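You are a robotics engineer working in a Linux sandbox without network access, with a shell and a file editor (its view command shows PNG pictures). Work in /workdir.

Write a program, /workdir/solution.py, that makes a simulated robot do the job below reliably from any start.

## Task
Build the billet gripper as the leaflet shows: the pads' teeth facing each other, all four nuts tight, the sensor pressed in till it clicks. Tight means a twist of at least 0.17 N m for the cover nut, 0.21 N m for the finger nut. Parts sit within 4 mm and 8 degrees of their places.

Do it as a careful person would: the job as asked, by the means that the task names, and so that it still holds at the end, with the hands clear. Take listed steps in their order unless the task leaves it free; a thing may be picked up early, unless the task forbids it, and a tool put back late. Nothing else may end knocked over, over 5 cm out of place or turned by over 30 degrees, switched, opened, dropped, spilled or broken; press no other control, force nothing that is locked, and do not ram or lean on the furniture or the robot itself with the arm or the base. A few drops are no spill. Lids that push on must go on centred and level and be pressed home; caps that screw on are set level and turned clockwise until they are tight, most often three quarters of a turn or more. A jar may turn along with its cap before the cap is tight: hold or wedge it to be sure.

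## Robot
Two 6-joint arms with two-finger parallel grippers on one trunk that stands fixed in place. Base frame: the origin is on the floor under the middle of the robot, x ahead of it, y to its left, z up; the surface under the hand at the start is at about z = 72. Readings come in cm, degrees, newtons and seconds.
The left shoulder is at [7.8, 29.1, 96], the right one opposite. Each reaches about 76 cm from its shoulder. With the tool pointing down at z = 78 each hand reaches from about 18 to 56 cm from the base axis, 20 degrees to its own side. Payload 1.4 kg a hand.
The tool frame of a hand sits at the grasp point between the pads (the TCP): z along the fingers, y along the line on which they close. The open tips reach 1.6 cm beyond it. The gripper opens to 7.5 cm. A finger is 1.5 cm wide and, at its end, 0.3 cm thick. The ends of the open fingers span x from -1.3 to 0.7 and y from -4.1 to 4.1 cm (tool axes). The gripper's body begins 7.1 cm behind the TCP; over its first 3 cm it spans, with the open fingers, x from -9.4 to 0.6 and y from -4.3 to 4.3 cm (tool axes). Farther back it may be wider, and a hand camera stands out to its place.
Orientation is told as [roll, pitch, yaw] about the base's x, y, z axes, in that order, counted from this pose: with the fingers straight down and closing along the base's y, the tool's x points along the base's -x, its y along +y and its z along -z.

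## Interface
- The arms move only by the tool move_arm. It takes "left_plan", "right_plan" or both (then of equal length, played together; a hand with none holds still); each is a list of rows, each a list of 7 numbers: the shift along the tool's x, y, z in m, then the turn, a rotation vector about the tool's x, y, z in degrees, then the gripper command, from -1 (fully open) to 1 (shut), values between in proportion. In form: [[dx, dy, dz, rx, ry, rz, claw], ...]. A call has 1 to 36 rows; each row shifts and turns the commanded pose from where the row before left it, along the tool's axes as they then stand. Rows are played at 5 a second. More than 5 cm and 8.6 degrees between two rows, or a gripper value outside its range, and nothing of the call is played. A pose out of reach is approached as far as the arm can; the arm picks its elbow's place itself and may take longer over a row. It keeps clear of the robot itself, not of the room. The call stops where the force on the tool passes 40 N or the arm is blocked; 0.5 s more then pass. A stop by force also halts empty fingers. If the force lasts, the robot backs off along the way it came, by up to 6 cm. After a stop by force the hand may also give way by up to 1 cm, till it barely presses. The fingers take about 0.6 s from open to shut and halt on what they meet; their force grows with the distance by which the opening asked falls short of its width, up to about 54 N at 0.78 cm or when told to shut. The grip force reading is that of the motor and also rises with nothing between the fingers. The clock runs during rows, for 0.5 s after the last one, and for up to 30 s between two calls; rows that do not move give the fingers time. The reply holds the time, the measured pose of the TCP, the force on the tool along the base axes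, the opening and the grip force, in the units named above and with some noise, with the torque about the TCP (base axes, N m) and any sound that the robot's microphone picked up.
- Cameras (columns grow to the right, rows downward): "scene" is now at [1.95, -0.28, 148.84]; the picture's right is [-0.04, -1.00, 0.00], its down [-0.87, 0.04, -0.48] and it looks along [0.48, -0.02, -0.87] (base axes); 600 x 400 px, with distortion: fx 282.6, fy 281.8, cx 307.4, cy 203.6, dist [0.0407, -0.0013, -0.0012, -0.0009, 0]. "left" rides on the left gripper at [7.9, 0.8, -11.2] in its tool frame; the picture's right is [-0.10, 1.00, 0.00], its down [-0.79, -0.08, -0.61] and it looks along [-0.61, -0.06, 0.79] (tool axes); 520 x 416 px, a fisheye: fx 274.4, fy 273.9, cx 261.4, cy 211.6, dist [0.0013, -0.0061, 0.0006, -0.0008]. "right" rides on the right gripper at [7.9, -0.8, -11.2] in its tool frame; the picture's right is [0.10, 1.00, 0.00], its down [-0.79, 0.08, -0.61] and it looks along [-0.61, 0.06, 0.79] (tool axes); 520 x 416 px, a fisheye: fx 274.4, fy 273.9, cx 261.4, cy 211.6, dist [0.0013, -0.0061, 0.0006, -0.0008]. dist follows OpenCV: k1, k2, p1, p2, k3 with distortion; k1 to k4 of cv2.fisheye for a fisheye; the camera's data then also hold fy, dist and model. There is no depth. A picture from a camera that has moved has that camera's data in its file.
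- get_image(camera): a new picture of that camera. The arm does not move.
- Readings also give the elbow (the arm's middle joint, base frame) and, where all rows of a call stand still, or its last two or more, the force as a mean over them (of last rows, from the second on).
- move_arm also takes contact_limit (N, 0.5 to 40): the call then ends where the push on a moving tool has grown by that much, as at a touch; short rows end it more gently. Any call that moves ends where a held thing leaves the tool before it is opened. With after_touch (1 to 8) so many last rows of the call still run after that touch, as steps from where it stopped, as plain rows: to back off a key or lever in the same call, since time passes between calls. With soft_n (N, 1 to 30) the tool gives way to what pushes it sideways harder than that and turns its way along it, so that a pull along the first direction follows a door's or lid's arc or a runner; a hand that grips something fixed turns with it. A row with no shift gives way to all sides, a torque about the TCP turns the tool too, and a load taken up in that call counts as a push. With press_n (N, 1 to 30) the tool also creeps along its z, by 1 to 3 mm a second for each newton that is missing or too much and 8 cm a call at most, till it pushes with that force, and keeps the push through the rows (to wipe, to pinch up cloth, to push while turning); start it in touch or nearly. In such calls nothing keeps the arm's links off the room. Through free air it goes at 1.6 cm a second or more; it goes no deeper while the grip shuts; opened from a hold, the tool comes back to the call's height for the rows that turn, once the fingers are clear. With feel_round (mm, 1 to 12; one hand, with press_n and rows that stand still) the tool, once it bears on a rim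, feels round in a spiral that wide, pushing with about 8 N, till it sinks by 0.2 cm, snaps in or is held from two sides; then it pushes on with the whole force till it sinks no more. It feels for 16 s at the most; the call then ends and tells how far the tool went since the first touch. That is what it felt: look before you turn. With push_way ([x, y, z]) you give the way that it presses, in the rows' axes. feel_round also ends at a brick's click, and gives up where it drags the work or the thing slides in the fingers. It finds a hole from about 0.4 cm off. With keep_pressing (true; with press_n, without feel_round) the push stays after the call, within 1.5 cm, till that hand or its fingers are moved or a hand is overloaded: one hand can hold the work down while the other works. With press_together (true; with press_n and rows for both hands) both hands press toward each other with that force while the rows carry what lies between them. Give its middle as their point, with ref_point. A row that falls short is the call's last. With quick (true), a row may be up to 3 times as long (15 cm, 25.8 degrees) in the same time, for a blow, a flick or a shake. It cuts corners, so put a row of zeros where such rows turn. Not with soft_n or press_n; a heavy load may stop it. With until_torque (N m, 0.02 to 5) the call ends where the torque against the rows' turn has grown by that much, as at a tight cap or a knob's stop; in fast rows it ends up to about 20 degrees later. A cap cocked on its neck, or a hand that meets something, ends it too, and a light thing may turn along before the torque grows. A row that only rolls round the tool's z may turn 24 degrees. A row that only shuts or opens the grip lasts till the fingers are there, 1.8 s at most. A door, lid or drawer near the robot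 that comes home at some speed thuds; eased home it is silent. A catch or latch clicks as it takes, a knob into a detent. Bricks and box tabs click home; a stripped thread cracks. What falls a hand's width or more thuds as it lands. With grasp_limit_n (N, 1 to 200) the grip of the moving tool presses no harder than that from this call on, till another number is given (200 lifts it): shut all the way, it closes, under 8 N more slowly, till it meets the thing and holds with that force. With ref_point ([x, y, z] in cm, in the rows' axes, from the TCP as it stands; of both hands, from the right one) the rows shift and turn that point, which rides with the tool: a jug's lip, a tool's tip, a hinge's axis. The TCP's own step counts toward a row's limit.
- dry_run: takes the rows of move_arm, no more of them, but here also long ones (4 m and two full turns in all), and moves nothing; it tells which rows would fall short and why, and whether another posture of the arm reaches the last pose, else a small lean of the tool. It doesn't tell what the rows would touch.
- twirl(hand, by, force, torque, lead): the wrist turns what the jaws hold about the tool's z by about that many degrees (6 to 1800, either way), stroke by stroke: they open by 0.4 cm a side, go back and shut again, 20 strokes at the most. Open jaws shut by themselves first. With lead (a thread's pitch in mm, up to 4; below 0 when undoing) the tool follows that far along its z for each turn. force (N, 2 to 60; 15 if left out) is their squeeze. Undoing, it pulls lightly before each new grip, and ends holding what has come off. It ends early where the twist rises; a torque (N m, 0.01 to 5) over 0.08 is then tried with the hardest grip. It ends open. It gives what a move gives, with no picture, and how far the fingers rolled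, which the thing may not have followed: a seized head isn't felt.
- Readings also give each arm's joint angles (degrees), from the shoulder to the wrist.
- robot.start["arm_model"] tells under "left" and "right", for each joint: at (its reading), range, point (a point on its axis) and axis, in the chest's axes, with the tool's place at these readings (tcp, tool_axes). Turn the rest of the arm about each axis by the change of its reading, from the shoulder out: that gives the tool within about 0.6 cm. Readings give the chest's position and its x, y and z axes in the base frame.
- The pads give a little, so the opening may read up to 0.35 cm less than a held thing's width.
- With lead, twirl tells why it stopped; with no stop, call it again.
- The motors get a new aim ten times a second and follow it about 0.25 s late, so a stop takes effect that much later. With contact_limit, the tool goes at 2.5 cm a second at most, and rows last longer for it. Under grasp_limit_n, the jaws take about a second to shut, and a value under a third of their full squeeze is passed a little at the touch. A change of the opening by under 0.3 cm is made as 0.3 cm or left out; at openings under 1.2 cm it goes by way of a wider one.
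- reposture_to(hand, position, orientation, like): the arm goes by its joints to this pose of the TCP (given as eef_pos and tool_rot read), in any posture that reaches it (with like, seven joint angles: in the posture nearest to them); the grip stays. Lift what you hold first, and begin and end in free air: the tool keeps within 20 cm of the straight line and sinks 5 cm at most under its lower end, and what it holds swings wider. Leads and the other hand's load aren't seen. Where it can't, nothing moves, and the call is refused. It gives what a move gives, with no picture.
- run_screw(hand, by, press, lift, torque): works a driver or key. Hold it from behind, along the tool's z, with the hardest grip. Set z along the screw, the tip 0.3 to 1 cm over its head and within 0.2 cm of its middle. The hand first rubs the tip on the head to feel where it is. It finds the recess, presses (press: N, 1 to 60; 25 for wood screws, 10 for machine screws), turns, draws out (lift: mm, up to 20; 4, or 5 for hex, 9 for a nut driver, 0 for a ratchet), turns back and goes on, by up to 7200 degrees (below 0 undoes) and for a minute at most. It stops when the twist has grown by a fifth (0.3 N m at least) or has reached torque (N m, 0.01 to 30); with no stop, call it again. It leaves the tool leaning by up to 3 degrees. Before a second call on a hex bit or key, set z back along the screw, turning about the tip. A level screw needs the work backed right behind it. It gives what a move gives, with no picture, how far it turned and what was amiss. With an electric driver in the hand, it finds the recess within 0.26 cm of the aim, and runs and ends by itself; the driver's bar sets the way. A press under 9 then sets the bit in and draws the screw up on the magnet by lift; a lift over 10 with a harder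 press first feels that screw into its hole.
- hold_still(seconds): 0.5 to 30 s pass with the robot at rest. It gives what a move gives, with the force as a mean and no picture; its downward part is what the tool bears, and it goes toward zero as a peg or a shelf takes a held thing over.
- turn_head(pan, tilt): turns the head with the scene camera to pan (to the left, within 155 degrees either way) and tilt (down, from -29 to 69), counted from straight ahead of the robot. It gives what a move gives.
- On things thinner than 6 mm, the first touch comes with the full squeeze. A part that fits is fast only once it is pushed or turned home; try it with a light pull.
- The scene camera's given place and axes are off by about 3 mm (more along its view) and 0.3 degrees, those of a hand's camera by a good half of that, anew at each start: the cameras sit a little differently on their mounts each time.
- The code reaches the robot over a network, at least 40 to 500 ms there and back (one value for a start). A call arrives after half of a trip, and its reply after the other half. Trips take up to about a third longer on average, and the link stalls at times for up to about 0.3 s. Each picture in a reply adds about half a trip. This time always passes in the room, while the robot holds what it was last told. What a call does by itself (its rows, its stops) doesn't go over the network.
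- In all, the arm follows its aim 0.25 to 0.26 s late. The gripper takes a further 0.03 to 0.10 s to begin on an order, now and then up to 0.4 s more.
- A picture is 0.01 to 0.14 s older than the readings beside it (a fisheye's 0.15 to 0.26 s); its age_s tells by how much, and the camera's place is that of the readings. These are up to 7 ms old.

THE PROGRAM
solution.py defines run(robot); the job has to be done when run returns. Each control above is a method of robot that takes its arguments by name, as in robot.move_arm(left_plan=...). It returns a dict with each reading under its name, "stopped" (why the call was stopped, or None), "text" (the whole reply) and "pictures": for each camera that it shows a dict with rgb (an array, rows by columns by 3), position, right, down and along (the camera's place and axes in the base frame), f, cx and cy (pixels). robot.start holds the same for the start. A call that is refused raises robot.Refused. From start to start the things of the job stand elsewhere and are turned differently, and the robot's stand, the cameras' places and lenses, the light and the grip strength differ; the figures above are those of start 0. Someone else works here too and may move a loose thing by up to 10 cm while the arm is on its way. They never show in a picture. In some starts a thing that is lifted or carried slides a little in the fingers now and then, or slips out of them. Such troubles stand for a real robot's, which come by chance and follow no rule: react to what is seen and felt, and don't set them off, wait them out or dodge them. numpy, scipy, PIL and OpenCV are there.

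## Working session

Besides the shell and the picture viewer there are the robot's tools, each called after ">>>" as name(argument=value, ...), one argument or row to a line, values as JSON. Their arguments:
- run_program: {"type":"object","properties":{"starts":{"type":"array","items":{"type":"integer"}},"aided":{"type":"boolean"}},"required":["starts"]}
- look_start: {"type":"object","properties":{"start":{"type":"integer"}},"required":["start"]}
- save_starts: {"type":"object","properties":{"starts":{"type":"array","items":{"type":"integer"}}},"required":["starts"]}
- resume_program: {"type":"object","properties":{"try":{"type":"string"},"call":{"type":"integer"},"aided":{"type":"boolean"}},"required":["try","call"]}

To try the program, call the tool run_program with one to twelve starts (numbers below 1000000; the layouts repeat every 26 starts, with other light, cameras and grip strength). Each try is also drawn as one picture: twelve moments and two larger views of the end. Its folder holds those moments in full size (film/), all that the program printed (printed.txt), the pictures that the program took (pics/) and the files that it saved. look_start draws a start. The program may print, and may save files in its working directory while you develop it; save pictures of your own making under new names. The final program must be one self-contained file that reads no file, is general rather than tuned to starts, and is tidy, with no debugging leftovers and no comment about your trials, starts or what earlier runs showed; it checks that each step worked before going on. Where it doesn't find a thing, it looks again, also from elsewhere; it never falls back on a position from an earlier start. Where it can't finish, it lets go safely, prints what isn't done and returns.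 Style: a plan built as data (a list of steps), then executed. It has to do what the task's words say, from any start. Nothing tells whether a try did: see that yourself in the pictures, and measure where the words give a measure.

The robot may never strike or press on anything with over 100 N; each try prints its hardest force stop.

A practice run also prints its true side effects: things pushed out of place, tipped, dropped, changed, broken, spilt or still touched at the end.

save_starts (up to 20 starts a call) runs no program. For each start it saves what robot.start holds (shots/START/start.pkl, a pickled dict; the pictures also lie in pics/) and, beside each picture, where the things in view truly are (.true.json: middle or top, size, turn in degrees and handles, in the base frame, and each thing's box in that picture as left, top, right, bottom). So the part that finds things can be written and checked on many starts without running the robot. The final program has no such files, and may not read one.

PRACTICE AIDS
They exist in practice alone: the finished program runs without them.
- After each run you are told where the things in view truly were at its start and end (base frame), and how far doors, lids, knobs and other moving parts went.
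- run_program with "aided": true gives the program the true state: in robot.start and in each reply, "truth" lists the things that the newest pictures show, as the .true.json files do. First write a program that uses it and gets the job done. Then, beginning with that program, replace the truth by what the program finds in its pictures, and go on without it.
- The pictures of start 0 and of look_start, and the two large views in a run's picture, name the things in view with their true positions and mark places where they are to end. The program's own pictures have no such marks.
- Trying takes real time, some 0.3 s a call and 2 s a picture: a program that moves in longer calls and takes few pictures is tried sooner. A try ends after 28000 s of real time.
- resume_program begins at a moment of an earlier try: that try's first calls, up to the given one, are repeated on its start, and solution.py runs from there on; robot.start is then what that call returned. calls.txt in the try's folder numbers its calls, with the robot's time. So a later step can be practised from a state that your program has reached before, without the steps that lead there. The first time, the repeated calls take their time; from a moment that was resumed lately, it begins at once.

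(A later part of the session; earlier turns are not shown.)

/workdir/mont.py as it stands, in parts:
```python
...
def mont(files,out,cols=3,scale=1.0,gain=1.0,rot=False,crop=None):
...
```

>>> run_program(
  starts=[6,32,20,15,17],
  aided=true,
)

```text
start 6: the program ran to its end; ended at 2202 s after 1162 calls; force stops 0; side effects: none; picture: runs/063_start6/film.png
truly, at the start (base frame, cm): wedge piston middle [29.7, 28.1, 75.4], turned -68.0 degrees; cover plate middle [55.7, 34.0, 72.5], turned 0.0 degrees; jaw slider middle [64.3, 2.8, 74.8], turned 179.0 degrees; gripper finger middle [37.4, 46.5, 72.8], turned -103.0 degrees; toothed pad middle [57.2, -10.6, 72.8], turned 14.0 degrees; jaw slider middle [38.2, -23.3, 74.8], turned 104.0 degrees; gripper finger middle [40.0, 21.6, 72.8], turned 168.0 degrees; toothed pad middle [53.9, -17.3, 72.8], turned 80.0 degrees; cover nut middle [38.8, -13.4, 72.7], turned -64.0 degrees; finger nut middle [29.0, 16.9, 72.7], turned -70.0 degrees; cover nut middle [60.7, -26.9, 72.7], turned 1.0 degrees; finger nut middle [35.4, -5.3, 72.7], turned -33.0 degrees; jaw sensor middle [75.6, -15.6, 72.8], turned -17.0 degrees; short billet middle [39.8, -47.5, 73.6], turned -87.0 degrees; short billet middle [39.8, -56.0, 73.6], turned -94.0 degrees; short billet middle [52.8, -47.5, 73.6], turned 88.0 degrees
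truly, at the end (base frame, cm): wedge piston middle [50.7, 9.1, 78.2], turned -58.0 degrees; cover plate middle [50.8, 9.0, 79.1], turned -90.0 degrees; gripper finger middle [46.8, 13.0, 80.4], turned -90.0 degrees; toothed pad middle [43.1, 5.4, 80.9], turned 90.0 degrees; jaw slider middle [50.8, 13.0, 79.4], turned 91.0 degrees; gripper finger middle [46.9, 5.1, 80.4], turned -90.0 degrees; toothed pad middle [43.1, 12.5, 80.9], turned -92.0 degrees; cover nut middle [50.8, 17.6, 80.3], turned 11.0 degrees; finger nut middle [50.7, 5.2, 81.9], turned -34.0 degrees; cover nut middle [50.8, 0.4, 80.3], turned 33.0 degrees; finger nut middle [50.7, 13.0, 81.9], turned 45.0 degrees; jaw sensor middle [46.7, 0.8, 78.8], turned -55.0 degrees; short billet middle [39.8, -56.0, 73.6], turned -94.0 degrees; short billet middle [39.8, -47.5, 73.6], turned -87.0 degrees; short billet middle [52.8, -56.0, 73.6], turned -92.0 degrees; short billet middle [52.8, -47.5, 73.6], turned 88.0 degrees

OFF: right slider [0.  8.  0.1]; right finger nut [-0.1  0.2  0.1] | cpu 188 real 1233 MB 363

start 32: the program ran to its end; ended at 2203 s after 1112 calls; force stops 1, the hardest at 40 N; side effects: none; picture: runs/063_start32/film.png
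truly, at the start (base frame, cm): wedge piston middle [29.7, 28.1, 75.4], turned -68.0 degrees; cover plate middle [55.7, 34.0, 72.5], turned 0.0 degrees; jaw slider middle [64.3, 2.8, 74.8], turned 179.0 degrees; gripper finger middle [37.4, 46.5, 72.8], turned -103.0 degrees; toothed pad middle [57.2, -10.6, 72.8], turned 14.0 degrees; jaw slider middle [38.2, -23.3, 74.8], turned 104.0 degrees; gripper finger middle [40.0, 21.6, 72.8], turned 168.0 degrees; toothed pad middle [53.9, -17.3, 72.8], turned 80.0 degrees; cover nut middle [38.8, -13.4, 72.7], turned -64.0 degrees; finger nut middle [29.0, 16.9, 72.7], turned -70.0 degrees; cover nut middle [60.7, -26.9, 72.7], turned 1.0 degrees; finger nut middle [35.4, -5.3, 72.7], turned -33.0 degrees; jaw sensor middle [75.6, -15.6, 72.8], turned -17.0 degrees; short billet middle [39.8, -47.5, 73.6], turned -87.0 degrees; short billet middle [39.8, -56.0, 73.6], turned -94.0 degrees; short billet middle [52.8, -47.5, 73.6], turned 88.0 degrees
truly, at the end (base frame, cm): wedge piston middle [50.9, 9.1, 78.2], turned -58.0 degrees; cover plate middle [50.8, 9.1, 79.1], turned -90.0 degrees; jaw slider middle [50.8, 5.2, 79.4], turned -89.0 degrees; gripper finger middle [46.8, 13.0, 80.4], turned -89.0 degrees; toothed pad middle [43.1, 5.4, 80.9], turned 90.0 degrees; jaw slider middle [50.8, 13.0, 79.4], turned 91.0 degrees; gripper finger middle [46.8, 5.1, 80.4], turned -88.0 degrees; toothed pad middle [43.1, 12.5, 80.9], turned -91.0 degrees; cover nut middle [50.8, 17.6, 80.3], turned 10.0 degrees; finger nut middle [50.7, 5.2, 81.9], turned -32.0 degrees; cover nut middle [50.8, 0.4, 80.3], turned 32.0 degrees; finger nut middle [50.7, 13.0, 81.9], turned 43.0 degrees; jaw sensor middle [46.7, 0.8,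 78.8], turned -129.0 degrees; short billet middle [39.8, -56.0, 73.6], turned -94.0 degrees; short billet middle [39.8, -47.5, 73.6], turned -87.0 degrees; short billet middle [52.8, -56.0, 73.6], turned -92.0 degrees

OFF:  | cpu 209 real 1244 MB 401

start 20: the program ran to its end; ended at 2682 s after 1341 calls; force stops 0; side effects: none; picture: runs/063_start20/film.png
truly, at the start (base frame, cm): wedge piston middle [64.4, -6.5, 75.4], turned 73.0 degrees; cover plate middle [66.4, 32.6, 72.5], turned -27.0 degrees; jaw slider middle [35.5, -8.1, 74.8], turned -85.0 degrees; gripper finger middle [36.6, 13.8, 72.8], turned -32.0 degrees; toothed pad middle [51.2, -18.5, 72.8], turned -115.0 degrees; jaw slider middle [65.3, 3.0, 74.8], turned -109.0 degrees; gripper finger middle [62.2, 15.2, 72.8], turned 69.0 degrees; toothed pad middle [42.8, 0.8, 72.8], turned -94.0 degrees; cover nut middle [32.0, 0.4, 72.7], turned -159.0 degrees; finger nut middle [53.0, -27.6, 72.7], turned -178.0 degrees; cover nut middle [41.7, -26.7, 72.7], turned -38.0 degrees; finger nut middle [65.1, -13.3, 72.7], turned 154.0 degrees; jaw sensor middle [32.9, -19.3, 72.8], turned -117.0 degrees
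truly, at the end (base frame, cm): wedge piston middle [50.8, 3.9, 78.2], turned 81.0 degrees; cover plate middle [50.9, 3.9, 79.1], turned -90.0 degrees; jaw slider middle [50.8, 8.1, 79.4], turned -90.0 degrees; gripper finger middle [46.8, 8.1, 80.4], turned -90.0 degrees; toothed pad middle [43.1, 0.6, 80.9], turned 89.0 degrees; gripper finger middle [46.8, 0.1, 80.4], turned -91.0 degrees; toothed pad middle [43.1, 7.7, 80.9], turned -92.0 degrees; cover nut middle [50.8, 12.6, 80.3], turned -101.0 degrees; finger nut middle [50.7, 8.1, 81.9], turned -158.0 degrees; cover nut middle [50.8, -4.6, 80.3], turned -59.0 degrees; finger nut middle [50.7, 0.1, 81.9], turned 164.0 degrees; jaw sensor middle [46.7, -4.2, 78.8], turned 105.0 degrees; short billet middle [39.8, -52.5, 73.6], turned -87.0 degrees; short billet middle [39.8, -61.0, 73.6], turned -94.0 degrees; short billet middle [52.8, -52.5, 73.6], turned 88.0 degrees; short billet middle [52.8, -61.0, 73.6], turned -92.0 degrees
Trouble: the left hand was stopped: stopped in row 7 (left hand): the held thing left the tool; the commanded 
Trouble: the right hand was stopped on its way: stopped in row 4 (right hand): the held thing left the tool; t
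Trouble: the right hand was stopped on its way: stopped in row 6 (right hand): the held thing left the tool; t
Trouble: the right hand does not get down to its place.
OFF: left slider [-0.1  0.2  0.1]; right slider [-0.1  0.2  0.1]; left finger [-0.1  0.2  0. ]; right finger [-0.1  0.2  0. ]; left finger nut [-0.2  0.2  0.1]; right finger nut [-0.2  0.2  0.1]; left pad [-0.1  0.2  0. ]; right pad [-0.1  0.3  0. ] | cpu 194 real 1420 MB 364

start 15: the program ran to its end; ended at 2243 s after 1017 calls; force stops 0; side effects: none; picture: runs/063_start15/film.png
truly, at the start (base frame, cm): wedge piston middle [31.2, 31.7, 75.4], turned -16.0 degrees; cover plate middle [35.9, 50.2, 72.5], turned 168.0 degrees; jaw slider middle [74.9, -5.6, 74.8], turned -64.0 degrees; gripper finger middle [33.2, 12.2, 72.8], turned -52.0 degrees; toothed pad middle [54.1, 31.7, 72.8], turned 121.0 degrees; jaw slider middle [56.6, -4.8, 74.8], turned 82.0 degrees; gripper finger middle [52.7, 45.3, 72.8], turned -179.0 degrees; toothed pad middle [33.6, -7.7, 72.8], turned 27.0 degrees; cover nut middle [47.0, -13.7, 72.7], turned -18.0 degrees; finger nut middle [58.4, 8.2, 72.7], turned 38.0 degrees; cover nut middle [63.1, 14.0, 72.7], turned 20.0 degrees; finger nut middle [30.1, -24.1, 72.7], turned 115.0 degrees; jaw sensor middle [48.9, -4.4, 72.8], turned -100.0 degrees; short billet middle [39.8, -42.5, 73.6], turned -87.0 degrees; short billet middle [39.8, -51.0, 73.6], turned -94.0 degrees; short billet middle [52.8, -42.5, 73.6], turned 88.0 degrees
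truly, at the end (base frame, cm): cover plate middle [50.7, 14.1, 79.1], turned 90.0 degrees; jaw slider middle [50.8, 10.0, 79.4], turned 90.0 degrees; gripper finger middle [33.2, 12.2, 72.8], turned -52.0 degrees; toothed pad middle [54.2, 31.7, 72.8], turned 120.0 degrees; jaw slider middle [50.8, 18.1, 79.4], turned 90.0 degrees; gripper finger middle [52.7, 45.3, 72.8], turned -179.0 degrees; toothed pad middle [33.6, -7.7, 72.8], turned 27.0 degrees; cover nut middle [50.8, 22.6, 80.3], turned 20.0 degrees; finger nut middle [42.8, 38.8, 72.7], turned 52.0 degrees; cover nut middle [50.0, 6.9, 80.3], turned -66.0 degrees; finger nut middle [30.1, -24.1, 72.7], turned 115.0 degrees; jaw sensor middle [48.9, -4.4, 72.8], turned -100.0 degrees; short billet middle [39.8, -51.0, 73.6], turned -94.0 degrees; short billet middle [39.8, -42.5, 73.6], turned -87.0 degrees; short billet middle [52.8, -51.0, 73.6], turned -92.0 degrees; short billet middle [52.8, -42.5, 73.6], turned 88.0 degrees
Trouble: the left hand was stopped: stopped in row 6 (left hand): the held thing left the tool; the commanded 
Trouble: the left hand was stopped: stopped in row 6 (left hand): the held thing left the tool; the commanded 
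Trouble: the left hand was stopped on its way: stopped in row 19 (left hand): the held thing left the tool; th
Trouble: the right cover nut is not in its place.
Trouble: no cover nut is to be seen.
Trouble: no cover nut is to be seen.
Trouble: no cover nut is to be seen.
Trouble: no cover nut is to be seen.
OFF: piston unseen; right cover nut [-0.7  1.4  0.1]; left finger [-13.5  -5.9  -7.6]; right finger [-13.5   2.1  -7.6]; left finger nut [-7.9 20.7 -9.1]; right finger nut [-7.9 28.7 -9.1]; left pad [11.2 14.  -8.1]; right pad [ -9.4 -18.2  -8.1]; sensor [  2.3 -10.3  -5.9] | cpu 320 real 1234 MB 278

start 17: the program ran to its end; ended at 2167 s after 1102 calls; force stops 0; side effects: none; picture: runs/063_start17/film.png
truly, at the start (base frame, cm): wedge piston middle [60.7, 2.0, 75.4], turned 76.0 degrees; cover plate middle [57.0, 32.7, 72.5], turned -70.0 degrees; jaw slider middle [48.7, -16.7, 74.8], turned -62.0 degrees; gripper finger middle [37.1, 42.2, 72.8], turned -161.0 degrees; toothed pad middle [32.8, -32.9, 72.8], turned -107.0 degrees; jaw slider middle [35.0, -18.1, 74.8], turned -121.0 degrees; gripper finger middle [39.3, 25.6, 72.8], turned -68.0 degrees; toothed pad middle [63.2, 16.8, 72.8], turned 13.0 degrees; cover nut middle [37.2, 12.5, 72.7], turned -8.0 degrees; finger nut middle [54.8, -14.4, 72.7], turned -39.0 degrees; cover nut middle [62.1, -3.2, 72.7], turned -41.0 degrees; finger nut middle [38.5, -28.7, 72.7], turned -77.0 degrees; jaw sensor middle [58.6, -8.3, 72.8], turned -76.0 degrees; short billet middle [39.8, -47.5, 73.6], turned -87.0 degrees; short billet middle [39.8, -56.0, 73.6], turned -94.0 degrees; short billet middle [52.8, -47.5, 73.6], turned 88.0 degrees
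truly, at the end (base frame, cm): wedge piston middle [50.8, 9.0, 78.2], turned 76.0 degrees; cover plate middle [50.9, 9.0, 79.1], turned -90.0 degrees; jaw slider middle [50.8, 5.2, 79.4], turned -90.0 degrees; gripper finger middle [46.8, 5.0, 80.4], turned -88.0 degrees; toothed pad middle [43.1, 12.6, 80.9], turned -91.0 degrees; jaw slider middle [50.8, 13.1, 79.4], turned -90.0 degrees; gripper finger middle [46.8, 13.0, 80.4], turned -90.0 degrees; toothed pad middle [43.2, 5.3, 80.9], turned 92.0 degrees; cover nut middle [50.8, 17.6, 80.3], turned 55.0 degrees; finger nut middle [50.7, 13.1, 81.9], turned -28.0 degrees; cover nut middle [50.8, 0.4, 80.3], turned -32.0 degrees; finger nut middle [50.7, 5.2, 81.9], turned -35.0 degrees; jaw sensor middle [46.7, 0.8, 78.8], turned 105.0 degrees; short billet middle [39.8, -56.0, 73.6], turned -94.0 degrees; short billet middle [39.8, -47.5, 73.6], turned -87.0 degrees; short billet middle [52.8, -56.0, 73.6], turned -92.0 degrees
Trouble: the left hand does not get down to its place.
Trouble: the left hand was stopped on its way: stopped in row 1 (left hand): the held thing left the tool; the
OFF: right slider [-0.1  0.2  0.1]; left finger nut [-0.2  0.1  0.1]; right finger nut [-0.2  0.2  0.1] | cpu 139 real 1161 MB 403
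```

```bash
cd /workdir; grep -n -E "Trouble|saved|carry|Not done" runs/063_start15/log.txt | cut -c1-220 | head -70
```

```text
1:== saved 0 at call 41 time 89.7 real 55
3:#43 carry finger nut left 3.63 relay Grip(point=(0, 0, 1.05), across=0, width=3.2, cost=0, skew=0, short=0, endwise=False) 30.0 30.0
6:#65 carry piston left -0.57 final Grip(point=(0, 0, 5.4), across=0, width=1.1, cost=0, skew=0, short=0, endwise=False) 20.01 20.0
10:Trouble: the left hand was stopped: stopped in row 6 (left hand): the held thing left the tool; the commanded pose is now the measured one.
11:== saved t77 at call 77 time 152.8 real 100
12:#85 carry piston left -0.55 final Grip(point=(0, 0, 5.4), across=0, width=1.1, cost=0, skew=0, short=0, endwise=False) 20.01 20.0
16:Trouble: the left hand was stopped: stopped in row 6 (left hand): the held thing left the tool; the commanded pose is now the measured one.
17:== saved t100 at call 100 time 187.4 real 120
18:#108 carry piston left -0.54 final Grip(point=(0, 0, 5.4), across=0, width=1.1, cost=0, skew=0, short=0, endwise=False) 20.02 20.0
40:== saved 1 at call 147 time 247.9 real 158
46:#155 carry slider left 1.98 final Grip(point=(0, 0, 3.05), across=90, width=2.74, cost=0, skew=0, short=0, endwise=False) 40.02 40.01
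68:== saved 2 at call 195 time 307.0 real 198
72:#200 carry slider right 10.29 relay Grip(point=(0, 0, 5.2), across=90, width=0.72, cost=2, skew=0, short=None, endwise=False) 65.0 65.0
75:#210 carry slider right 10.26 relay Grip(point=(0, 0, 5.2), across=75, width=0.72, cost=2, skew=0, short=None, endwise=False) 65.02 65.0
80:#234 carry slider left -0.04 final Grip(point=(0, 0, 3.05), across=90, width=2.74, cost=0, skew=0, short=0, endwise=False) 20.03 20.0
100:== saved 3 at call 270 time 438.9 real 279
107:#278 carry cover left 1.07 final Grip(point=(0, 0, 0.9), across=0, width=5.6, cost=0.0, skew=0, short=0, endwise=False) 20.11 19.99
111:Trouble: the left hand was stopped on its way: stopped in row 19 (left hand): the held thing left the tool; the commanded pose is now the measured one.
112:== saved t289 at call 289 time 468.3 real 295
114:#297 carry cover none
117:#299 carry cover left 1.3 final Grip(point=(0, 0, 0.9), across=0, width=5.6, cost=0.0, skew=0, short=0, endwise=False) 20.91 19.99
142:== saved 4 at call 336 time 535.5 real 339
145:#341 carry cover nut left 0.67 final Grip(point=(0, 0, 1.05), across=0, width=2.4, cost=0, skew=0, short=0, endwise=False) 35.0 34.99
196:== saved 5 at call 451 time 811.4 real 459
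200:#453 carry cover nut left 2.89 final Grip(point=(0, 0, 1.05), across=0, width=2.4, cost=0, skew=0, short=0, endwise=False) 40.0 39.99
230:Trouble: the right cover nut is not in its place.
231:== saved t506 at call 506 time 903.4 real 508
235:#585 carry cover nut none
236:#587 carry cover nut none
237:#589 carry cover nut none
239:#598 carry cover nut none
240:#602 carry cover nut none
242:#643 carry cover nut left 9.67 relay Grip(point=(0, 0, 1.05), across=0, width=2.4, cost=0, skew=0, short=0, endwise=False) -15.0 -15.0
244:#647 carry cover nut none
245:#649 carry cover nut none
246:#656 carry cover nut none
248:Trouble: no cover nut is to be seen.
249:== saved t725 at call 725 time 1496.8 real 842
252:Trouble: no cover nut is to be seen.
253:== saved t797 at call 797 time 1682.3 real 936
254:Trouble: no cover nut is to be seen.
255:== saved t869 at call 869 time 1866.1 real 1030
258:Trouble: no cover nut is to be seen.
259:== saved t942 at call 942 time 2050.5 real 1130
262:Trouble: no cover nut is to be seen.
263:== saved t1014 at call 1014 time 2237.4 real 1231
264:Not done: right cover nut, left finger, right finger, left finger nut, right finger nut, left pad, right pad, sensor (gave up after 6 tries).
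```

```bash
cd /workdir; grep -n -E "shove|behind|Trouble|stop|force" runs/063_start32/log.txt | cut -c1-260 | head -30; echo; grep -n -E "shove|behind|Trouble|stop" runs/063_start6/log.txt | cut -c1-260 | head -30
```

```text
432:#1014 shove right [ 2.04 -1.71 -0.16] [-5.21  4.37  0.  ] 60.0
433:#1021 behind [ 0.3  -0.28  0.19]
434:#1022 shoved [-0.69  0.51 -1.03] [6.1, -0.5, -1.8]
437:   #1033 move_arm: ['stopped in row 2 (right hand): the force on the tool passed its limit at 40 N (the readings are from after the stop); the commanded pose is now the measured one']

455:#1065 shove right [ 2.04 -1.72 -0.16] [-5.21  4.37  0.  ] 60.0
456:#1069 behind [0.17 0.22 0.16]
457:#1070 shoved [-0.85  0.81 -1.15] [5.1, -0.7, -1.7]
```

```bash
cd /workdir; sed -n 196,262p runs/063_start15/log.txt | cut -c1-220; echo; sed -n 428,445p runs/063_start32/log.txt | cut -c1-250; sed -n 1018,1040p runs/063_start32/calls.txt | cut -c1-200
```

```text
== saved 5 at call 451 time 811.4 real 459
   TRUE cover nut [50.8, 22.6, 80.3] 20.0 0
   TRUE cover nut [63.1, 14.0, 72.7] 20.0 0
  #453 l sees housing q0.52 n258 blur 1.3 surprise 11.5
#453 carry cover nut left 2.89 final Grip(point=(0, 0, 1.05), across=0, width=2.4, cost=0, skew=0, short=0, endwise=False) 40.0 39.99
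  #455 l sees housing q0.39 n157 blur 1.6 surprise 6.7
  #458 l sees housing q0.37 n156 blur 1.4 surprise 6.8
#462 pick miss [-0.02 -0.06 -0.07 -0.81 -0.13 -0.19]
#463 closed 2.22 2.4
  #465 l sees housing q0.31 n130 blur 1.6 surprise 8.3
#465 stroke 39.09 [ 40 -95] -10
#467 hover [ 2.32  0.84  4.46 -0.39 -6.75  2.32]
  #468 l sees housing q0.31 n64 blur 2.4 surprise 5.7
  #468 l sees cover nut(held) q0.22 n60 blur 1.2 surprise 1.0
  #468 l sees cover nut(held) q0.44 n62 blur 2.3 surprise 5.3
#468 watch [True] [  2.97   0.7    4.55  -5.59 -28.21   2.  ]
   #469 dry_run: ['every row is in reach']
   #470 dry_run: ['every row is in reach']
  #472 l sees cover nut(held) q0.44 n72 blur 2.4 surprise 2.6
  #472 l sees cover nut(held) q0.46 n73 blur 3.1 surprise 2.0
#473 watch [True, True] [  3.42   0.58   5.02  -5.14 -25.72   2.35]
   #474 dry_run: ['every row is in reach']
  #476 l sees cover nut(held) q0.60 n61 blur 1.2 surprise 4.7
#477 watch [True, True] [ 1.33 -0.27  2.75 -1.06 -4.59  0.29]
#480 poise [0.14 0.12]
#486 tap (0, 0.4) [-0.14  0.34  0.24] [-0.71  0.73  0.4 ] [-0.68  0.72  1.17  2.22  3.71  0.4 ]
#492 tap [0. 0.] [ 0.25 -0.12  0.16] [ 0.19 -0.07  0.25] [ 0.06 -0.    0.71  0.47  2.78  0.25]
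   #493 dry_run: ['every row is in reach']
#497 turned [  0.63  -0.19   0.05   0.32  -0.22 -79.61]
#498 pulled [ -0.08   0.24   0.46   0.04   1.69 -79.49]
  #502 l sees housing q0.33 n123 blur 1.6 surprise 5.4
  #502 l sees cover nut q0.34 n91 blur 2.7 surprise 5.0
  #504 l sees cover nut q0.26 n79 blur 1.7 surprise 4.4
  #506 l sees cover nut q0.18 n32 blur 1.4 surprise 1.3
Trouble: the right cover nut is not in its place.
== saved t506 at call 506 time 903.4 real 508
  #514 l sees cover nut q0.15 n55 blur 1.7 surprise 1.2
  #516 l sees cover nut q0.24 n75 blur 1.8 surprise 4.4
  #518 l sees cover nut q0.27 n70 blur 1.9 surprise 1.0
#585 carry cover nut none
#587 carry cover nut none
#589 carry cover nut none
  #598 r sees cover nut q0.44 n57 blur 11.8 surprise 1.8
#598 carry cover nut none
#602 carry cover nut none
  #643 l sees cover nut q0.46 n53 blur 11.5 surprise 1.5
#643 carry cover nut left 9.67 relay Grip(point=(0, 0, 1.05), across=0, width=2.4, cost=0, skew=0, short=0, endwise=False) -15.0 -15.0
  #645 l sees cover nut q0.24 n63 blur 2.2 surprise 3.9
#647 carry cover nut none
#649 carry cover nut none
#656 carry cover nut none
  #669 l sees housing q0.58 n188 blur 1.2 surprise 9.3
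Trouble: no cover nut is to be seen.
== saved t725 at call 725 time 1496.8 real 842
  #741 l sees housing q0.17 n153 blur 1.3 surprise 2.9
  #743 l sees housing q0.75 n173 blur 1.1 surprise 10.4
Trouble: no cover nut is to be seen.
== saved t797 at call 797 time 1682.3 real 936
Trouble: no cover nut is to be seen.
== saved t869 at call 869 time 1866.1 real 1030
  #885 l sees housing q0.68 n182 blur 1.2 surprise 8.0
  #885 l sees housing q0.70 n181 blur 4.8 surprise 4.3
Trouble: no cover nut is to be seen.
== saved t942 at call 942 time 2050.5 real 1130
  #958 l sees housing q0.23 n154 blur 1.3 surprise 2.5
  #960 l sees housing q0.36 n174 blur 1.1 surprise 7.1
Trouble: no cover nut is to be seen.

== saved 12 at call 1006 time 1941.8 real 1046
   TRUE toothed pad [43.1, 5.4, 80.9] 90.0 1
   TRUE toothed pad [43.1, 12.5, 80.9] -91.0 1
#1012 carry sensor none
#1014 shove right [ 2.04 -1.71 -0.16] [-5.21  4.37  0.  ] 60.0
#1021 behind [ 0.3  -0.28  0.19]
#1022 shoved [-0.69  0.51 -1.03] [6.1, -0.5, -1.8]
#1028 carry sensor right 19.56 relay Grip(point=(0, 0, 3.3), across=0, width=1.42, cost=4.25, skew=-45, short=None, endwise=False) 54.0 54.0
  #1030 r sees sensor q0.55 n129 blur 2.9 surprise 3.5
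   #1033 move_arm: ['stopped in row 2 (right hand): the force on the tool passed its limit at 40 N (the readings are from after the stop); the commanded pose is now the measured one']
#1036 pick miss [ 0.06  0.04 -0.12 -0.22 -0.22 -0.13]
#1037 closed 1.23 1.42
#1049 carry sensor right 8.21 final Grip(point=(0, 0, 3.3), across=0, width=1.42, cost=0, skew=0, short=0, endwise=False) -29.0 65.02
#1057 pick miss [ 0.08  0.05 -0.01  0.25  0.07  0.08]
#1058 closed 1.26 1.42
#1062 hover [-0.06 -0.04  2.95  0.17  0.38 -0.2 ]
#1063 watch [True] [-0.04 -0.05  2.96  0.14  0.37 -0.18]
   #1064 dry_run: ['every row is in reach']
1018 2011.8 s move_arm
1019 2012.9 s move_arm
1020 2013.9 s move_arm
1021 2015.0 s move_arm
1022 2019.5 s move_arm
1023 2020.5 s move_arm
1024 2022.5 s move_arm
1025 2026.9 s move_arm
1026 2027.3 s get_image
1027 2039.6 s move_arm
1028 2040.0 s get_image
1029 2053.0 s move_arm
1030 2053.4 s get_image
1031 2054.6 s move_arm
1032 2055.0 s get_image
1033 2056.5 s move_arm
1034 2057.3 s reposture_to
1035 2058.2 s reposture_to
1036 2059.2 s move_arm
1037 2060.6 s move_arm
1038 2062.6 s move_arm
1039 2063.0 s get_image
1040 2071.4 s move_arm
```

```bash
cd /workdir; sed -n 62,112p src/6_look.py; cat src/4_state.py
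```

```text
        return self.knowledge.camera(picture.arm, picture)[0]

    def screen(self, picture, loose=True):
        """Notes what may block the picture's view: the arms and the things known so far."""
        back = inverse(self.camera(picture))
        picture.screens = [(thing, thing.kind.shape, back @ thing.world(), 0.08) for thing in self.knowledge.things
                           if loose or thing.fitted or thing.holder]
        for arm in self.arms:
            picture.screens.append((None, gripper_shape(arm.opening), back @ arm.tool(), 0.15 if picture.arm else 2))
            if arm is not picture.arm:
                picture.screens.append((None, arm.shape(), back, 0.5))
        picture.screens.append((None, SHELF, back, 0.5))

    def measure(self, picture, thing, least=0.45, trust=True):
        """Fits a thing's edges near where it is expected and learns from that; tells whether it was there."""
        self.screen(picture)
        shape = thing.kind.shape
        expected, H, doubt = self.knowledge.expect(picture.arm, picture, thing)
        points, pixels, _, weights = picture.outline(shape, expected, thing)
        if weights.sum() < (50 if thing is self.housing else 10):
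            return None
        motion = picture.motion(expected, points, pixels)
        blur = np.sqrt(np.einsum('nij,jk,nik->n', motion, doubt, motion).mean())
        fits = [picture.fit(shape, expected, doubt, None, thing, (2.5, 1.5, 1, 0.7, 0.7)[2 if blur < 1.2 else 0:])]
        if blur > 2 or fits[0].quality < 0.55:
            start = picture.slide(shape, expected, int(np.clip(3 * blur, 6, 45)), thing)
            fits.append(picture.fit(shape, expected, doubt, start, thing, (4, 2.5, 1.5, 1, 0.7, 0.7)[1 if blur < 6 else 0:]))
        fit = max(fits, key=lambda fit: fit.quality)
        away = untwist(inverse(expected) @ fit.pose)
        surprise = np.sqrt(away @ np.linalg.solve(doubt, away))
        trace('measure', picture, thing, fit, blur, surprise)
        if trust and picture.arm and fit.quality > 0.55:
            if thing.holder and surprise > 3.5:
                self.knowledge.loosen(thing, spread(0.3, 0.03, 0.3, 0.5, 4, 0.5))
                return self.measure(picture, thing, least, False)
            if surprise > 4.5 and thing in [self.housing] + self.loose():
                self.knowledge.distrust(picture.arm, surprise / 2)
                if thing is not self.housing:
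                    self.knowledge.loosen(thing, spread(0.1, 0.1, 0.1, 1, 1, 1))
                return self.measure(picture, thing, least, False)
        if fit.quality < least or surprise > 6:
            return False
        self.knowledge.learn(expected, H, doubt, fit)
        return True

    def measure_mount(self, picture):
        """Learns from the open fingertips how the camera sits on its hand."""
        picture.screens = []
        expected, H, doubt = self.knowledge.expect_fingertips(picture.arm)
        fit = max((picture.fit(FINGERTIPS, expected, doubt, start, None, (4, 2.5, 1.5, 1, 0.7, 0.7))
                   for start in (None, picture.slide(FINGERTIPS, expected, 10))), key=lambda fit: fit.quality)

# ---------------------------------------------------------------- what is known

class Thing:
    """One thing. While a hand holds it, its pose is counted in that hand's tool frame."""

    def __init__(self, kind, T, slot):
        self.kind, self.pose, self.slot, self.missed = kind, T, slot, []
        self.holder, self.fitted, self.verified, self.score, self.step = None, False, False, 1.0, None

    def world(self):
        return self.pose if self.holder is None else self.holder.tool() @ self.pose

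    def centre(self):
        return apply(self.world(), self.kind.middle)


class Knowledge:
    """A Kalman filter over the errors of the arms and cameras and the poses of the things."""

    # Per arm: joint offsets, sag under load, backlash, errors that pass with the posture, camera mount, arm mount.
    OFFSET, SAG, PLAY, PASSING, MOUNT, BASE = (slice(k, k + 6) for k in range(0, 36, 6))
    ARM_MEANS = np.array([[0] * 6, [0, 0.045, 0.025, 0.28, 0.42, 0.1], [-0.17, 0, 0, 0, 0, 0], [0] * 6, [0] * 6,
                          [0, 0.06, -0.19, 0.001, -0.01, 0]])
    ARM_SIGMAS = np.array([[0.2, 0.3, 0.25, 0.4, 0.3, 2], [0, 0.02, 0.02, 0.1, 0.12, 0.05],
                           [0.05, 0.02, 0.02, 0.03, 0.03, 0.03], [0.085, 0.045, 0.055, 0.08, 0.095, 0.06],
                           [0.13, 0.13, 0.3, 0.003, 0.003, 0.003], [0.2, 0.2, 0.12, 0.002, 0.004, 0]])
    # An offset of the wrist or the elbow comes with other offsets, and a shift of the arm, that make up for it at the tips.
    LINKED = np.array([[0, 0.2, -0.28, 2.6, 0, 0, 0.94, 0.05, -0.18], [0.52, 0, 0, 0, 1.6, 0, 0, -0.15, 0],
                       [0, -0.14, 0.4, 0, 0, 0, 0.2, -0.08, 0.04]])
    HEAD = slice(72, 78)
    SIZE = 78 + 6 * 24

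    def __init__(self):
        self.errors, self.doubt, self.things, self.arms = np.zeros(self.SIZE), np.zeros((self.SIZE, self.SIZE)), [], []
        self.head_moved()

    def add_arm(self, arm):
        """Makes room for an arm's errors; gives their slot."""
        slot, mirror, linked = slice(36 * len(self.arms), 36 * len(self.arms) + 36), np.ones(36), np.zeros((3, 36))
        mirror[self.BASE] = 1, arm.side, 1, arm.side, 1, 1
        linked[:, self.OFFSET], linked[:, self.BASE][:, :3] = self.LINKED[:, :6], self.LINKED[:, 6:]
        self.errors[slot] = mirror * self.ARM_MEANS.ravel()
        self.doubt[slot, slot] = np.diag(self.ARM_SIGMAS.ravel() ** 2) + (mirror * linked).T @ (mirror * linked)
        self.arms.append(arm)
        return slot

    def redefine(self, slot, J, noise):
        """From now on the slot's error is J times the old errors, plus noise."""
        rows = J @ self.doubt
        self.doubt[slot], self.doubt[:, slot] = rows, rows.T
        self.doubt[slot, slot] = rows @ J.T + noise

    def pick(self, slot, factor=np.eye(6)):
        J = np.zeros((6, self.SIZE))
        J[:, slot] = factor
        return J

    def head_moved(self):
        self.errors[self.HEAD] = 0
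        self.redefine(self.HEAD, np.zeros((6, self.SIZE)), spread(0.3, 0.3, 0.5, 0.3, 0.3, 0.3))

    def passing(self, arm):
        return slice(arm.slot.start + self.PASSING.start, arm.slot.start + self.PASSING.stop)

    def arm_moved(self, arm, change):
        slot, kept = self.passing(arm), np.exp(-np.abs(change) / [1, 15, 15, 15, 15, 15] - np.abs(change).sum() / 90)
        self.errors[slot] *= kept
        self.redefine(slot, self.pick(slot, np.diag(kept)), np.diag((1 - kept ** 2) * self.ARM_SIGMAS[3] ** 2))

    def distrust(self, arm, factor):
        """In this posture the arm is farther off than usual."""
        self.doubt[self.passing(arm), self.passing(arm)] += np.diag((factor * self.ARM_SIGMAS[3]) ** 2)

    def tool(self, arm):
        """The true tool pose, and its twist in the base frame for each error."""
        T, points, axes = chain(arm.side, arm.true_joints())
        J = np.zeros((6, self.SIZE))
        J[:, arm.slot][:, :24] = adjoint(arm.base()) @ np.vstack([np.cross(points, axes).T, axes.T]) * RAD @ arm.error_terms()
        J[:, arm.slot][:, self.BASE] = adjoint(pose(shoulder(arm.side)))
        return arm.base() @ T, J

    def camera(self, arm, picture):
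        if arm is None:
            T = picture.told @ twist(self.errors[self.HEAD])
            return T, self.pick(self.HEAD, adjoint(T))
        T, J = self.tool(arm)
        T = T @ arm.mount @ twist(self.errors[arm.slot][self.MOUNT])
        J[:, arm.slot][:, self.MOUNT] = adjoint(T)
        return T, J

    def frame(self, thing):
        T, J = (np.eye(4), 0) if thing.holder is None else self.tool(thing.holder)
        T = T @ thing.pose
        return T, J + self.pick(thing.slot, adjoint(T))

    def add(self, kind, T):
        used = {thing.slot.start for thing in self.things}
        start = next(k for k in range(self.HEAD.stop, self.SIZE, 6) if k not in used)
        self.things.append(Thing(kind, T, slice(start, start + 6)))
        return self.things[-1]

    def lay(self, thing, T, noise, support=None):
        """The thing stands at T, give or take the noise in level axes, on the same table as the support."""
        thing.holder, thing.pose = None, T
        level = adjoint(inverse(T) @ pose(apply(T, thing.kind.nose if thing.fitted else thing.kind.middle)))
        J = np.zeros((6, self.SIZE))
        if support is not None:
            J = adjoint(inverse(T)) @ self.frame(support)[1] if thing.fitted \
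                else self.pick(support.slot, level @ np.diag([0, 0, 1, 0, 0, 0]))
        self.redefine(thing.slot, J, level @ noise @ level.T)

    def hold(self, thing, arm, meant, held, noise):
        """The jaws, meant to stand at a pose, have centred and squared the thing; in their plane it has stayed put."""
        (tool, tool_J), tips, kept = self.tool(arm), shift(z=TIP), np.array([1, 0, 1, 0, 1, 0])
        J = kept[:, None] * adjoint(inverse(tool @ tips)) @ (self.frame(thing)[1] - tool_J)
        off = twist(kept * untwist(inverse(tool @ tips) @ meant @ tips))
        thing.holder, thing.pose = arm, tips @ off @ inverse(held @ tips)
        about = adjoint(inverse(thing.pose) @ tips)
        self.redefine(thing.slot, about @ J, about @ noise @ about.T)

    def loosen(self, thing, noise, *riders):
        """A thing may have moved, with what rides on it: about the fingertips if it is held, else about its middle."""
        pivot = shift(z=TIP) if thing.holder else thing.pose @ pose(thing.kind.middle)
        J = sum(self.pick(moved.slot, adjoint(inverse(moved.pose) @ pivot).T) for moved in (thing, *riders))
        self.doubt += J.T @ noise @ J

    def expect_fingertips(self, arm):
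        camera = arm.mount @ twist(self.errors[arm.slot][self.MOUNT])
        H = np.zeros((6, self.SIZE))
        H[:, arm.slot][:, self.MOUNT] = -adjoint(camera)
        return inverse(camera), H, H @ self.doubt @ H.T + spread(0.06, 0.04, 0.06, 0.4, 0.4, 0.4)

    def expect(self, arm, picture, thing):
        """Where the camera should see the thing, how that hangs on the errors, and how sure it is."""
        camera, camera_J = self.camera(arm, picture)
        T, J = self.frame(thing)
        H = adjoint(inverse(T)) @ (J - camera_J)
        seen = inverse(camera) @ T
        middle = apply(seen, thing.kind.middle)
        bias = spread(*[2e-4 * np.linalg.norm(middle)] * 3, *[1.5 / thing.kind.size.max()] * 3)
        bias[:3, :3] += np.outer(middle, middle) * (0.1 / thing.kind.size.max() ** 1.15 + 0.02 * (thing.kind.size[1] < 4)) ** 2
        about = adjoint(inverse(seen) @ pose(middle))
        return seen, H, H @ self.doubt @ H.T + about @ bias @ about.T

    def learn(self, expected, H, doubt, fit):
        gain = self.doubt @ H.T @ np.linalg.inv(doubt)
        change = gain @ untwist(inverse(expected) @ fit.pose)
        self.doubt -= gain @ (doubt - np.linalg.inv(np.linalg.inv(doubt) + fit.told)) @ gain.T
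        self.doubt = (self.doubt + self.doubt.T) / 2
        self.errors[:self.HEAD.stop] += change[:self.HEAD.stop]
        for thing in self.things:
            thing.pose = thing.pose @ twist(change[thing.slot])


# ---------------------------------------------------------------- arms

TIP = 0.95
WIDEST = 7.5


def read_pose(place, angles):
    return pose(place, Rotation.from_euler('xyz', angles, degrees=True).as_matrix()) @ DOWN


class Arm:
    """One arm. It keeps track of the commanded joints, since the soft joints rest off their command."""

    def __init__(self, robot, name, knowledge):
        self.robot, self.name, self.side, self.knowledge = robot, name, SIDES[name], knowledge
        self.slot = knowledge.add_arm(self)
        self.q, self.load, self.claw, self.mount, self.width, self.barred = None, None, -1.0, None, 0.0, []
        self.backlash, self.rest = np.zeros(6), aim((22, 54 * self.side, 99), 55 * self.side, 0)
        self.read(robot.start)
        self.command = self.q

    def note(self, reply):
        for arm in self.knowledge.arms:
            arm.read(reply)

    def read(self, reply):
        self.reply = reply
        self.told = read_pose(reply[self.name + '_eef_pos'], reply[self.name + '_tool_rot'])
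        q = joints(self.side, self.told)
        if not np.isfinite(q).all():
            q = np.delete(np.array(reply[self.name + '_joint angles'], float), 2)
        if self.q is not None:
            change = q - self.q
            self.knowledge.arm_moved(self, change)
            self.backlash = np.where(np.abs(change) > 3, 0.4 * np.sign(change), np.clip(self.backlash + change / 0.2, -1, 1))
        self.q, self.opening = q, reply[self.name + '_opening']

    def error_terms(self, q=None):
        """How the joints' errors follow from the filter's, as the arm stands or at rest in another posture."""
        lag = self.command - self.q if q is None else np.zeros(6)
        load = gravity_load(self.side, self.q if q is None else q) - STIFFNESS * lag
        play = 0.35 * np.tanh(lag / 0.2) + 0.65 * self.backlash * (q is None)
        return np.hstack([np.eye(6), np.diag(load), np.diag(play), np.eye(6)])

    def error(self, q=None):
        return self.error_terms(q) @ self.knowledge.errors[self.slot][:24]

    def true_joints(self):
        return self.q + self.error()

    def base(self):
        """The motion that takes the arm from its nominal mount to its true one."""
        return pose(shoulder(self.side)) @ twist(self.knowledge.errors[self.slot][Knowledge.BASE]) @ pose(-shoulder(self.side))

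    def tool(self, q=None):
        """The true tool pose, now or at one or many sets of true joint angles."""
        return self.base() @ forward(self.side, self.true_joints() if q is None else q)

    def joints_at(self, tools):
        return joints(self.side, inverse(self.base()) @ tools)

    def out(self):
        return gap(self.tool(), self.rest)[0] > 5

    def reading_for(self, T):
        """The joint readings at which the tool truly has this pose."""
        q = self.joints_at(T)
        return q - self.error(q) if np.isfinite(q).all() else q

    def room_at(self, tools):
        """Roughly how many degrees the joints are from a limit, from the robot's body or from a posture that failed."""
        q = self.joints_at(tools) - self.knowledge.errors[self.slot][Knowledge.OFFSET]
        distance = np.minimum(from_body(forward(self.side, q)) - 1.6, from_body(tools) - 0.6)
        return np.fmin.reduce([room(q), 1 + 4 * distance, *(np.abs(q - barred).max(-1) - 8 for barred in self.barred)])

    def bar(self, T):
        self.barred.append(self.reading_for(T))

    def resync(self):
        """Makes the command known again after the robot has changed it, by setting it to the reading."""
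        try:
            self.note(self.robot.reposture_to(hand=self.name, position=list(self.reply[self.name + '_eef_pos']),
                                              orientation=list(self.reply[self.name + '_tool_rot'])))
            self.command = self.q
        except self.robot.Refused:
            pass

    def rows(self, poses):
        return [[*map(float, untwist(inverse(a) @ b) / [100, 100, 100, RAD, RAD, RAD]), self.claw] for a, b in zip(poses, poses[1:])]

    def gets_past(self, corners):
        """Whether the robot would let this arm go through these true joint angles, for all the other arm."""
        corners = np.array([self.command] + [q - self.error(q) for q in corners])
        along = np.r_[0, np.cumsum(np.abs(np.diff(corners, axis=0)) @ [3, 3, 2, 1, 1, 1] + 1)]
        way = np.array([np.interp(np.linspace(0, along[-1], 37), along, angles) for angles in corners.T]).T
        return 'other arm' not in self.robot.dry_run(**{self.name + '_plan': self.rows(forward(self.side, way))})['text']

    def play(self, *commands, pace=1.0, wait=0, **options):
        """Moves through joint commands in a straight line from each to the next; tells why it stopped, if it did."""
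        poses = [forward(self.side, self.command)]
        for command in commands:
            command = np.clip(command, LOWEST, HIGHEST)
            change = command - self.command
            steps = 1
            while True:
                stretch = [forward(self.side, self.command + change * k / steps) for k in range(steps + 1)]
                worst = max(max(np.divide(gap(a, b), (4.5, 8.0))) for a, b in zip(stretch, stretch[1:])) / pace
                if worst <= 1:
                    break
                steps = int(steps * worst) + 1
            poses += stretch[1:]
            self.command, last = command, change / steps
        if commands and wait > 1:
            poses[-1:-1] = [forward(self.side, self.command - last * k) for k in (0.45, 0.15)]
        poses += poses[-1:] * wait
        rows = self.rows(poses)
        for first in range(0, len(rows), 36):
            self.note(self.robot.move_arm(**{self.name + '_plan': rows[first:first + 36]}, **options))
            if self.reply['stopped']:
                why = self.reply['stopped']
                for arm in self.knowledge.arms:
                    arm.command = arm.q
                    arm.resync()
                return why
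        return None

    def strain(self, q, force, point):
        """How far the joints give under a force, in N, on a point of the tool."""
        return jacobian(self.side, q, point)[:3].T @ force / (100 * RAD * STIFFNESS)

    def push(self, force, point=(0, 0, TIP)):
        """Leans with a point of the tool on what it touches."""
        self.play(self.q + self.trail(self.q, 0) + self.strain(self.q, force, point), pace=0.3, wait=2)

    def twist(self):
        """The clockwise torque about the vertical that the tool applies: from the joints' give and from the motors."""
        J = jacobian(self.side, self.q, (0, 0, TIP)) / RAD
        J[:3] /= 100
        lag = self.command - self.q
        lag[3:] -= np.clip(lag, -FRICTION, FRICTION)[3:]
        noise, usual = np.diag((STIFFNESS * [0.3, 0.5, 0.8, 0.5, 0.3, 0.15]) ** 2), np.diag([9, 9, 9, 0.25, 0.25, 1])
        wrench = usual @ J @ np.linalg.solve(J.T @ usual @ J + noise, STIFFNESS * lag)
        return (self.reply[self.name + '_torque'][2] - wrench[5]) / 2

    def trail(self, q, way):
        """How far the command has to be ahead of the joints to move them one way or the other."""
        load = np.zeros(6)
        if self.load is not None:
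            load = self.strain(q, -UP * self.load.kind.weight, apply(self.load.pose, self.load.kind.middle))
        return way * (FRICTION + GEAR_LOSS * np.abs(gravity_load(self.side, q) / STIFFNESS + load)) - load

    def follow(self, *readings, **options):
        """Moves the joints through these readings, taking up their friction before each leg."""
        commands, start = [self.command], self.q
        for goal in readings:
            way = np.clip((goal - start) / 0.3, -1, 1)
            taut = start + self.trail(start, way)
            if np.abs(taut - commands[-1]).max() > 0.35 and np.abs(goal - start).max() < 15:
                commands.append(taut)
            commands.append(goal + self.trail(goal, way))
            start = goal
        return self.play(*commands[1:], **options)

    def open_to(self, opening):
        """Sets the jaws' opening for the moves that follow."""
        self.claw = float(np.clip(1 - 2 * opening / WIDEST, -1, 1))

    def set_jaws(self, opening, grasp_limit_n=200):
        self.open_to(opening)
        return self.play(wait=2, grasp_limit_n=grasp_limit_n)

    def miss(self, goal, point):
        """The shift of a point of the tool, and the turn, that are still needed to reach a tool pose."""
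        tool = self.tool()
        return np.r_[apply(goal, point) - apply(tool, point), untwist(goal @ inverse(tool))[3:]]

    def nudge(self, change):
        """Turns some joints a little, and leaves the commands of the others as they are."""
        way = np.sign(change)
        lag = way * np.maximum(way * self.trail(self.q, 0.8 * way), way * (self.command - self.q))
        return self.play(np.where(way, self.q + change + lag, self.command), pace=0.4, wait=1)

    def settle(self, goal, point=(0, 0, TIP), within=(0.08, 0.12, 1.0), tries=5):
        """Brings a point of the tool to its place, leaving a joint alone where its jerk would do more harm than good."""
        scale = np.array([within[0], within[0], within[1], *[within[2] * RAD] * 3])
        jerk = np.array([0.12, 0.15 + 0.25 * ramp(self.q[2], 75, 40), 0.2, 0.15, 0.12, 0.12])
        for _ in range(tries):
            miss = self.miss(goal, point) / scale
            J = jacobian(self.side, self.true_joints(), point) / scale[:, None]
            options = [(miss @ miss, np.zeros(6))]
            for used in ([3], [4], [3, 4], [3, 4, 5], [2, 3, 4], [1, 3, 4], [1, 3, 4, 5], [0, 1, 3, 4, 5], [1, 2, 3, 4, 5], range(6)):
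                change = np.zeros(6)
                change[used] = np.linalg.lstsq(J[:, used], miss, rcond=None)[0]
                change *= np.linalg.norm(J * change, axis=0) > 0.4
                options.append((np.sum((miss - J @ change) ** 2) + np.sum((J * jerk * (change != 0)) ** 2), change))
            change = min(options, key=lambda option: option[0])[1]
            if np.abs(miss).max() < 1 or not change.any() or self.nudge(change):
                return

    def glide(self, goal, pace=0.5, **options):
        """Moves the tool along a straight line."""
        start = self.tool()
        way = np.r_[goal[:3, 3] - start[:3, 3], untwist(inverse(start) @ goal)[3:]]
        steps = 1 + int(max(np.divide(gap(start, goal), (4.0, 7.0))) / pace)
        readings = [self.reading_for(pose(way[:3] * k) @ start @ twist(np.r_[0, 0, 0, way[3:] * k]))
                    for k in np.arange(1, steps + 1) / steps]
        if not np.isfinite(readings).all():
            raise Trouble('a straight move is out of reach')
        return self.follow(*readings, **options)

    def links(self, q=None):
        """Points along the arm from the shoulder to the fingertips."""
        tool, points, _ = chain(self.side, self.true_joints() if q is None else q)
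        return apply(self.base(), np.vstack([points[1:5], apply(tool, [(-4.4, 0, -8), (0, 0, 0), (7.9, 0, -11.2)])]))

    def carried(self):
        """Points on what the hand holds, in the tool's frame."""
        return np.zeros((0, 3)) if self.load is None else apply(self.load.pose, self.load.kind.shape.points[::3])

    def lowest(self, tools):
        """The height of the lowest point of the hand and its load, for each tool pose."""
        return (tools[:, 2, :3] @ np.vstack([HULL, self.carried()]).T).min(1) + tools[:, 2, 3]

    def balls(self, q=None):
        """The arm, its hand and what that holds, as centres and radii."""
        ends = np.c_[self.links(q), [6, 6, 5, 4.5, 6, 4.3, 3]]
        balls = np.linspace(ends[[0, 1, 2, 3, 4, 4]], ends[[1, 2, 3, 4, 5, 6]], 6).reshape(-1, 4)
        if self.load is None:
            return balls
        held = apply(self.tool(q) @ self.load.pose, self.load.kind.shape.points[::12])
        return np.vstack([balls, np.c_[held, np.full(len(held), 0.5)]])

    def shape(self):
        """The arm above the gripper, coarsely, in the base frame."""
        s, cube = Shape(), np.vstack([square(-1, 1, -1, 1, -1), square(-1, 1, -1, 1, 1)])
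        ends = self.links()
        for a, b, half in ((0, 1, 5), (1, 2, 5), (2, 3, 4), (3, 4, 3.5), (4, 6, 2)):
            s.solid('dark', ends[a] + half * cube, ends[b] + half * cube)
        return s
```

```bash
cd /workdir; ls runs/063_start15/m | sed -n 1,400p | awk -F_ '$1>=440 && $1<=470' ; cat mont.py; python -c "
from mont import *
import glob
f=[x for x in sorted(glob.glob('runs/063_start15/m/*')) if 445<=int(x.split('/')[-1][:4])<=468]
mont(f,'v.png',4,0.9,1)"
```

```text
0451_covernut.jpg
0451_housing.jpg
0453_covernut.jpg
0453_housing.jpg
0455_covernut.jpg
0455_housing.jpg
0458_covernut.jpg
0458_housing.jpg
0465_covernut.jpg
0465_housing.jpg
0468_covernut.jpg
0468_housing.jpg
import cv2, numpy as np, sys, glob
def mont(files,out,cols=3,scale=1.0,gain=1.0,rot=False,crop=None):
    ims=[]
    for f in files:
        im=cv2.imread(f) if isinstance(f,str) else f
        if crop: im=im[crop[1]:crop[3],crop[0]:crop[2]]
        if rot: im=im[::-1,::-1].copy()
        im=cv2.resize(im,None,fx=scale,fy=scale,interpolation=cv2.INTER_CUBIC if scale>1 else cv2.INTER_AREA)
        if gain!=1: im=np.clip(255*(im/255.*gain)**0.8,0,255).astype(np.uint8)
        if isinstance(f,str): cv2.putText(im,f.split('/')[-1][:-4],(4,14),0,0.5,(0,255,255),1)
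        ims.append(im)
    h=max(i.shape[0] for i in ims); w=max(i.shape[1] for i in ims)
    ims=[cv2.copyMakeBorder(i,0,h-i.shape[0],0,w-i.shape[1],0) for i in ims]
    while len(ims)%cols: ims.append(np.zeros_like(ims[0]))
    cv2.imwrite(out,np.vstack([np.hstack(ims[i:i+cols]) for i in range(0,len(ims),cols)]))
```

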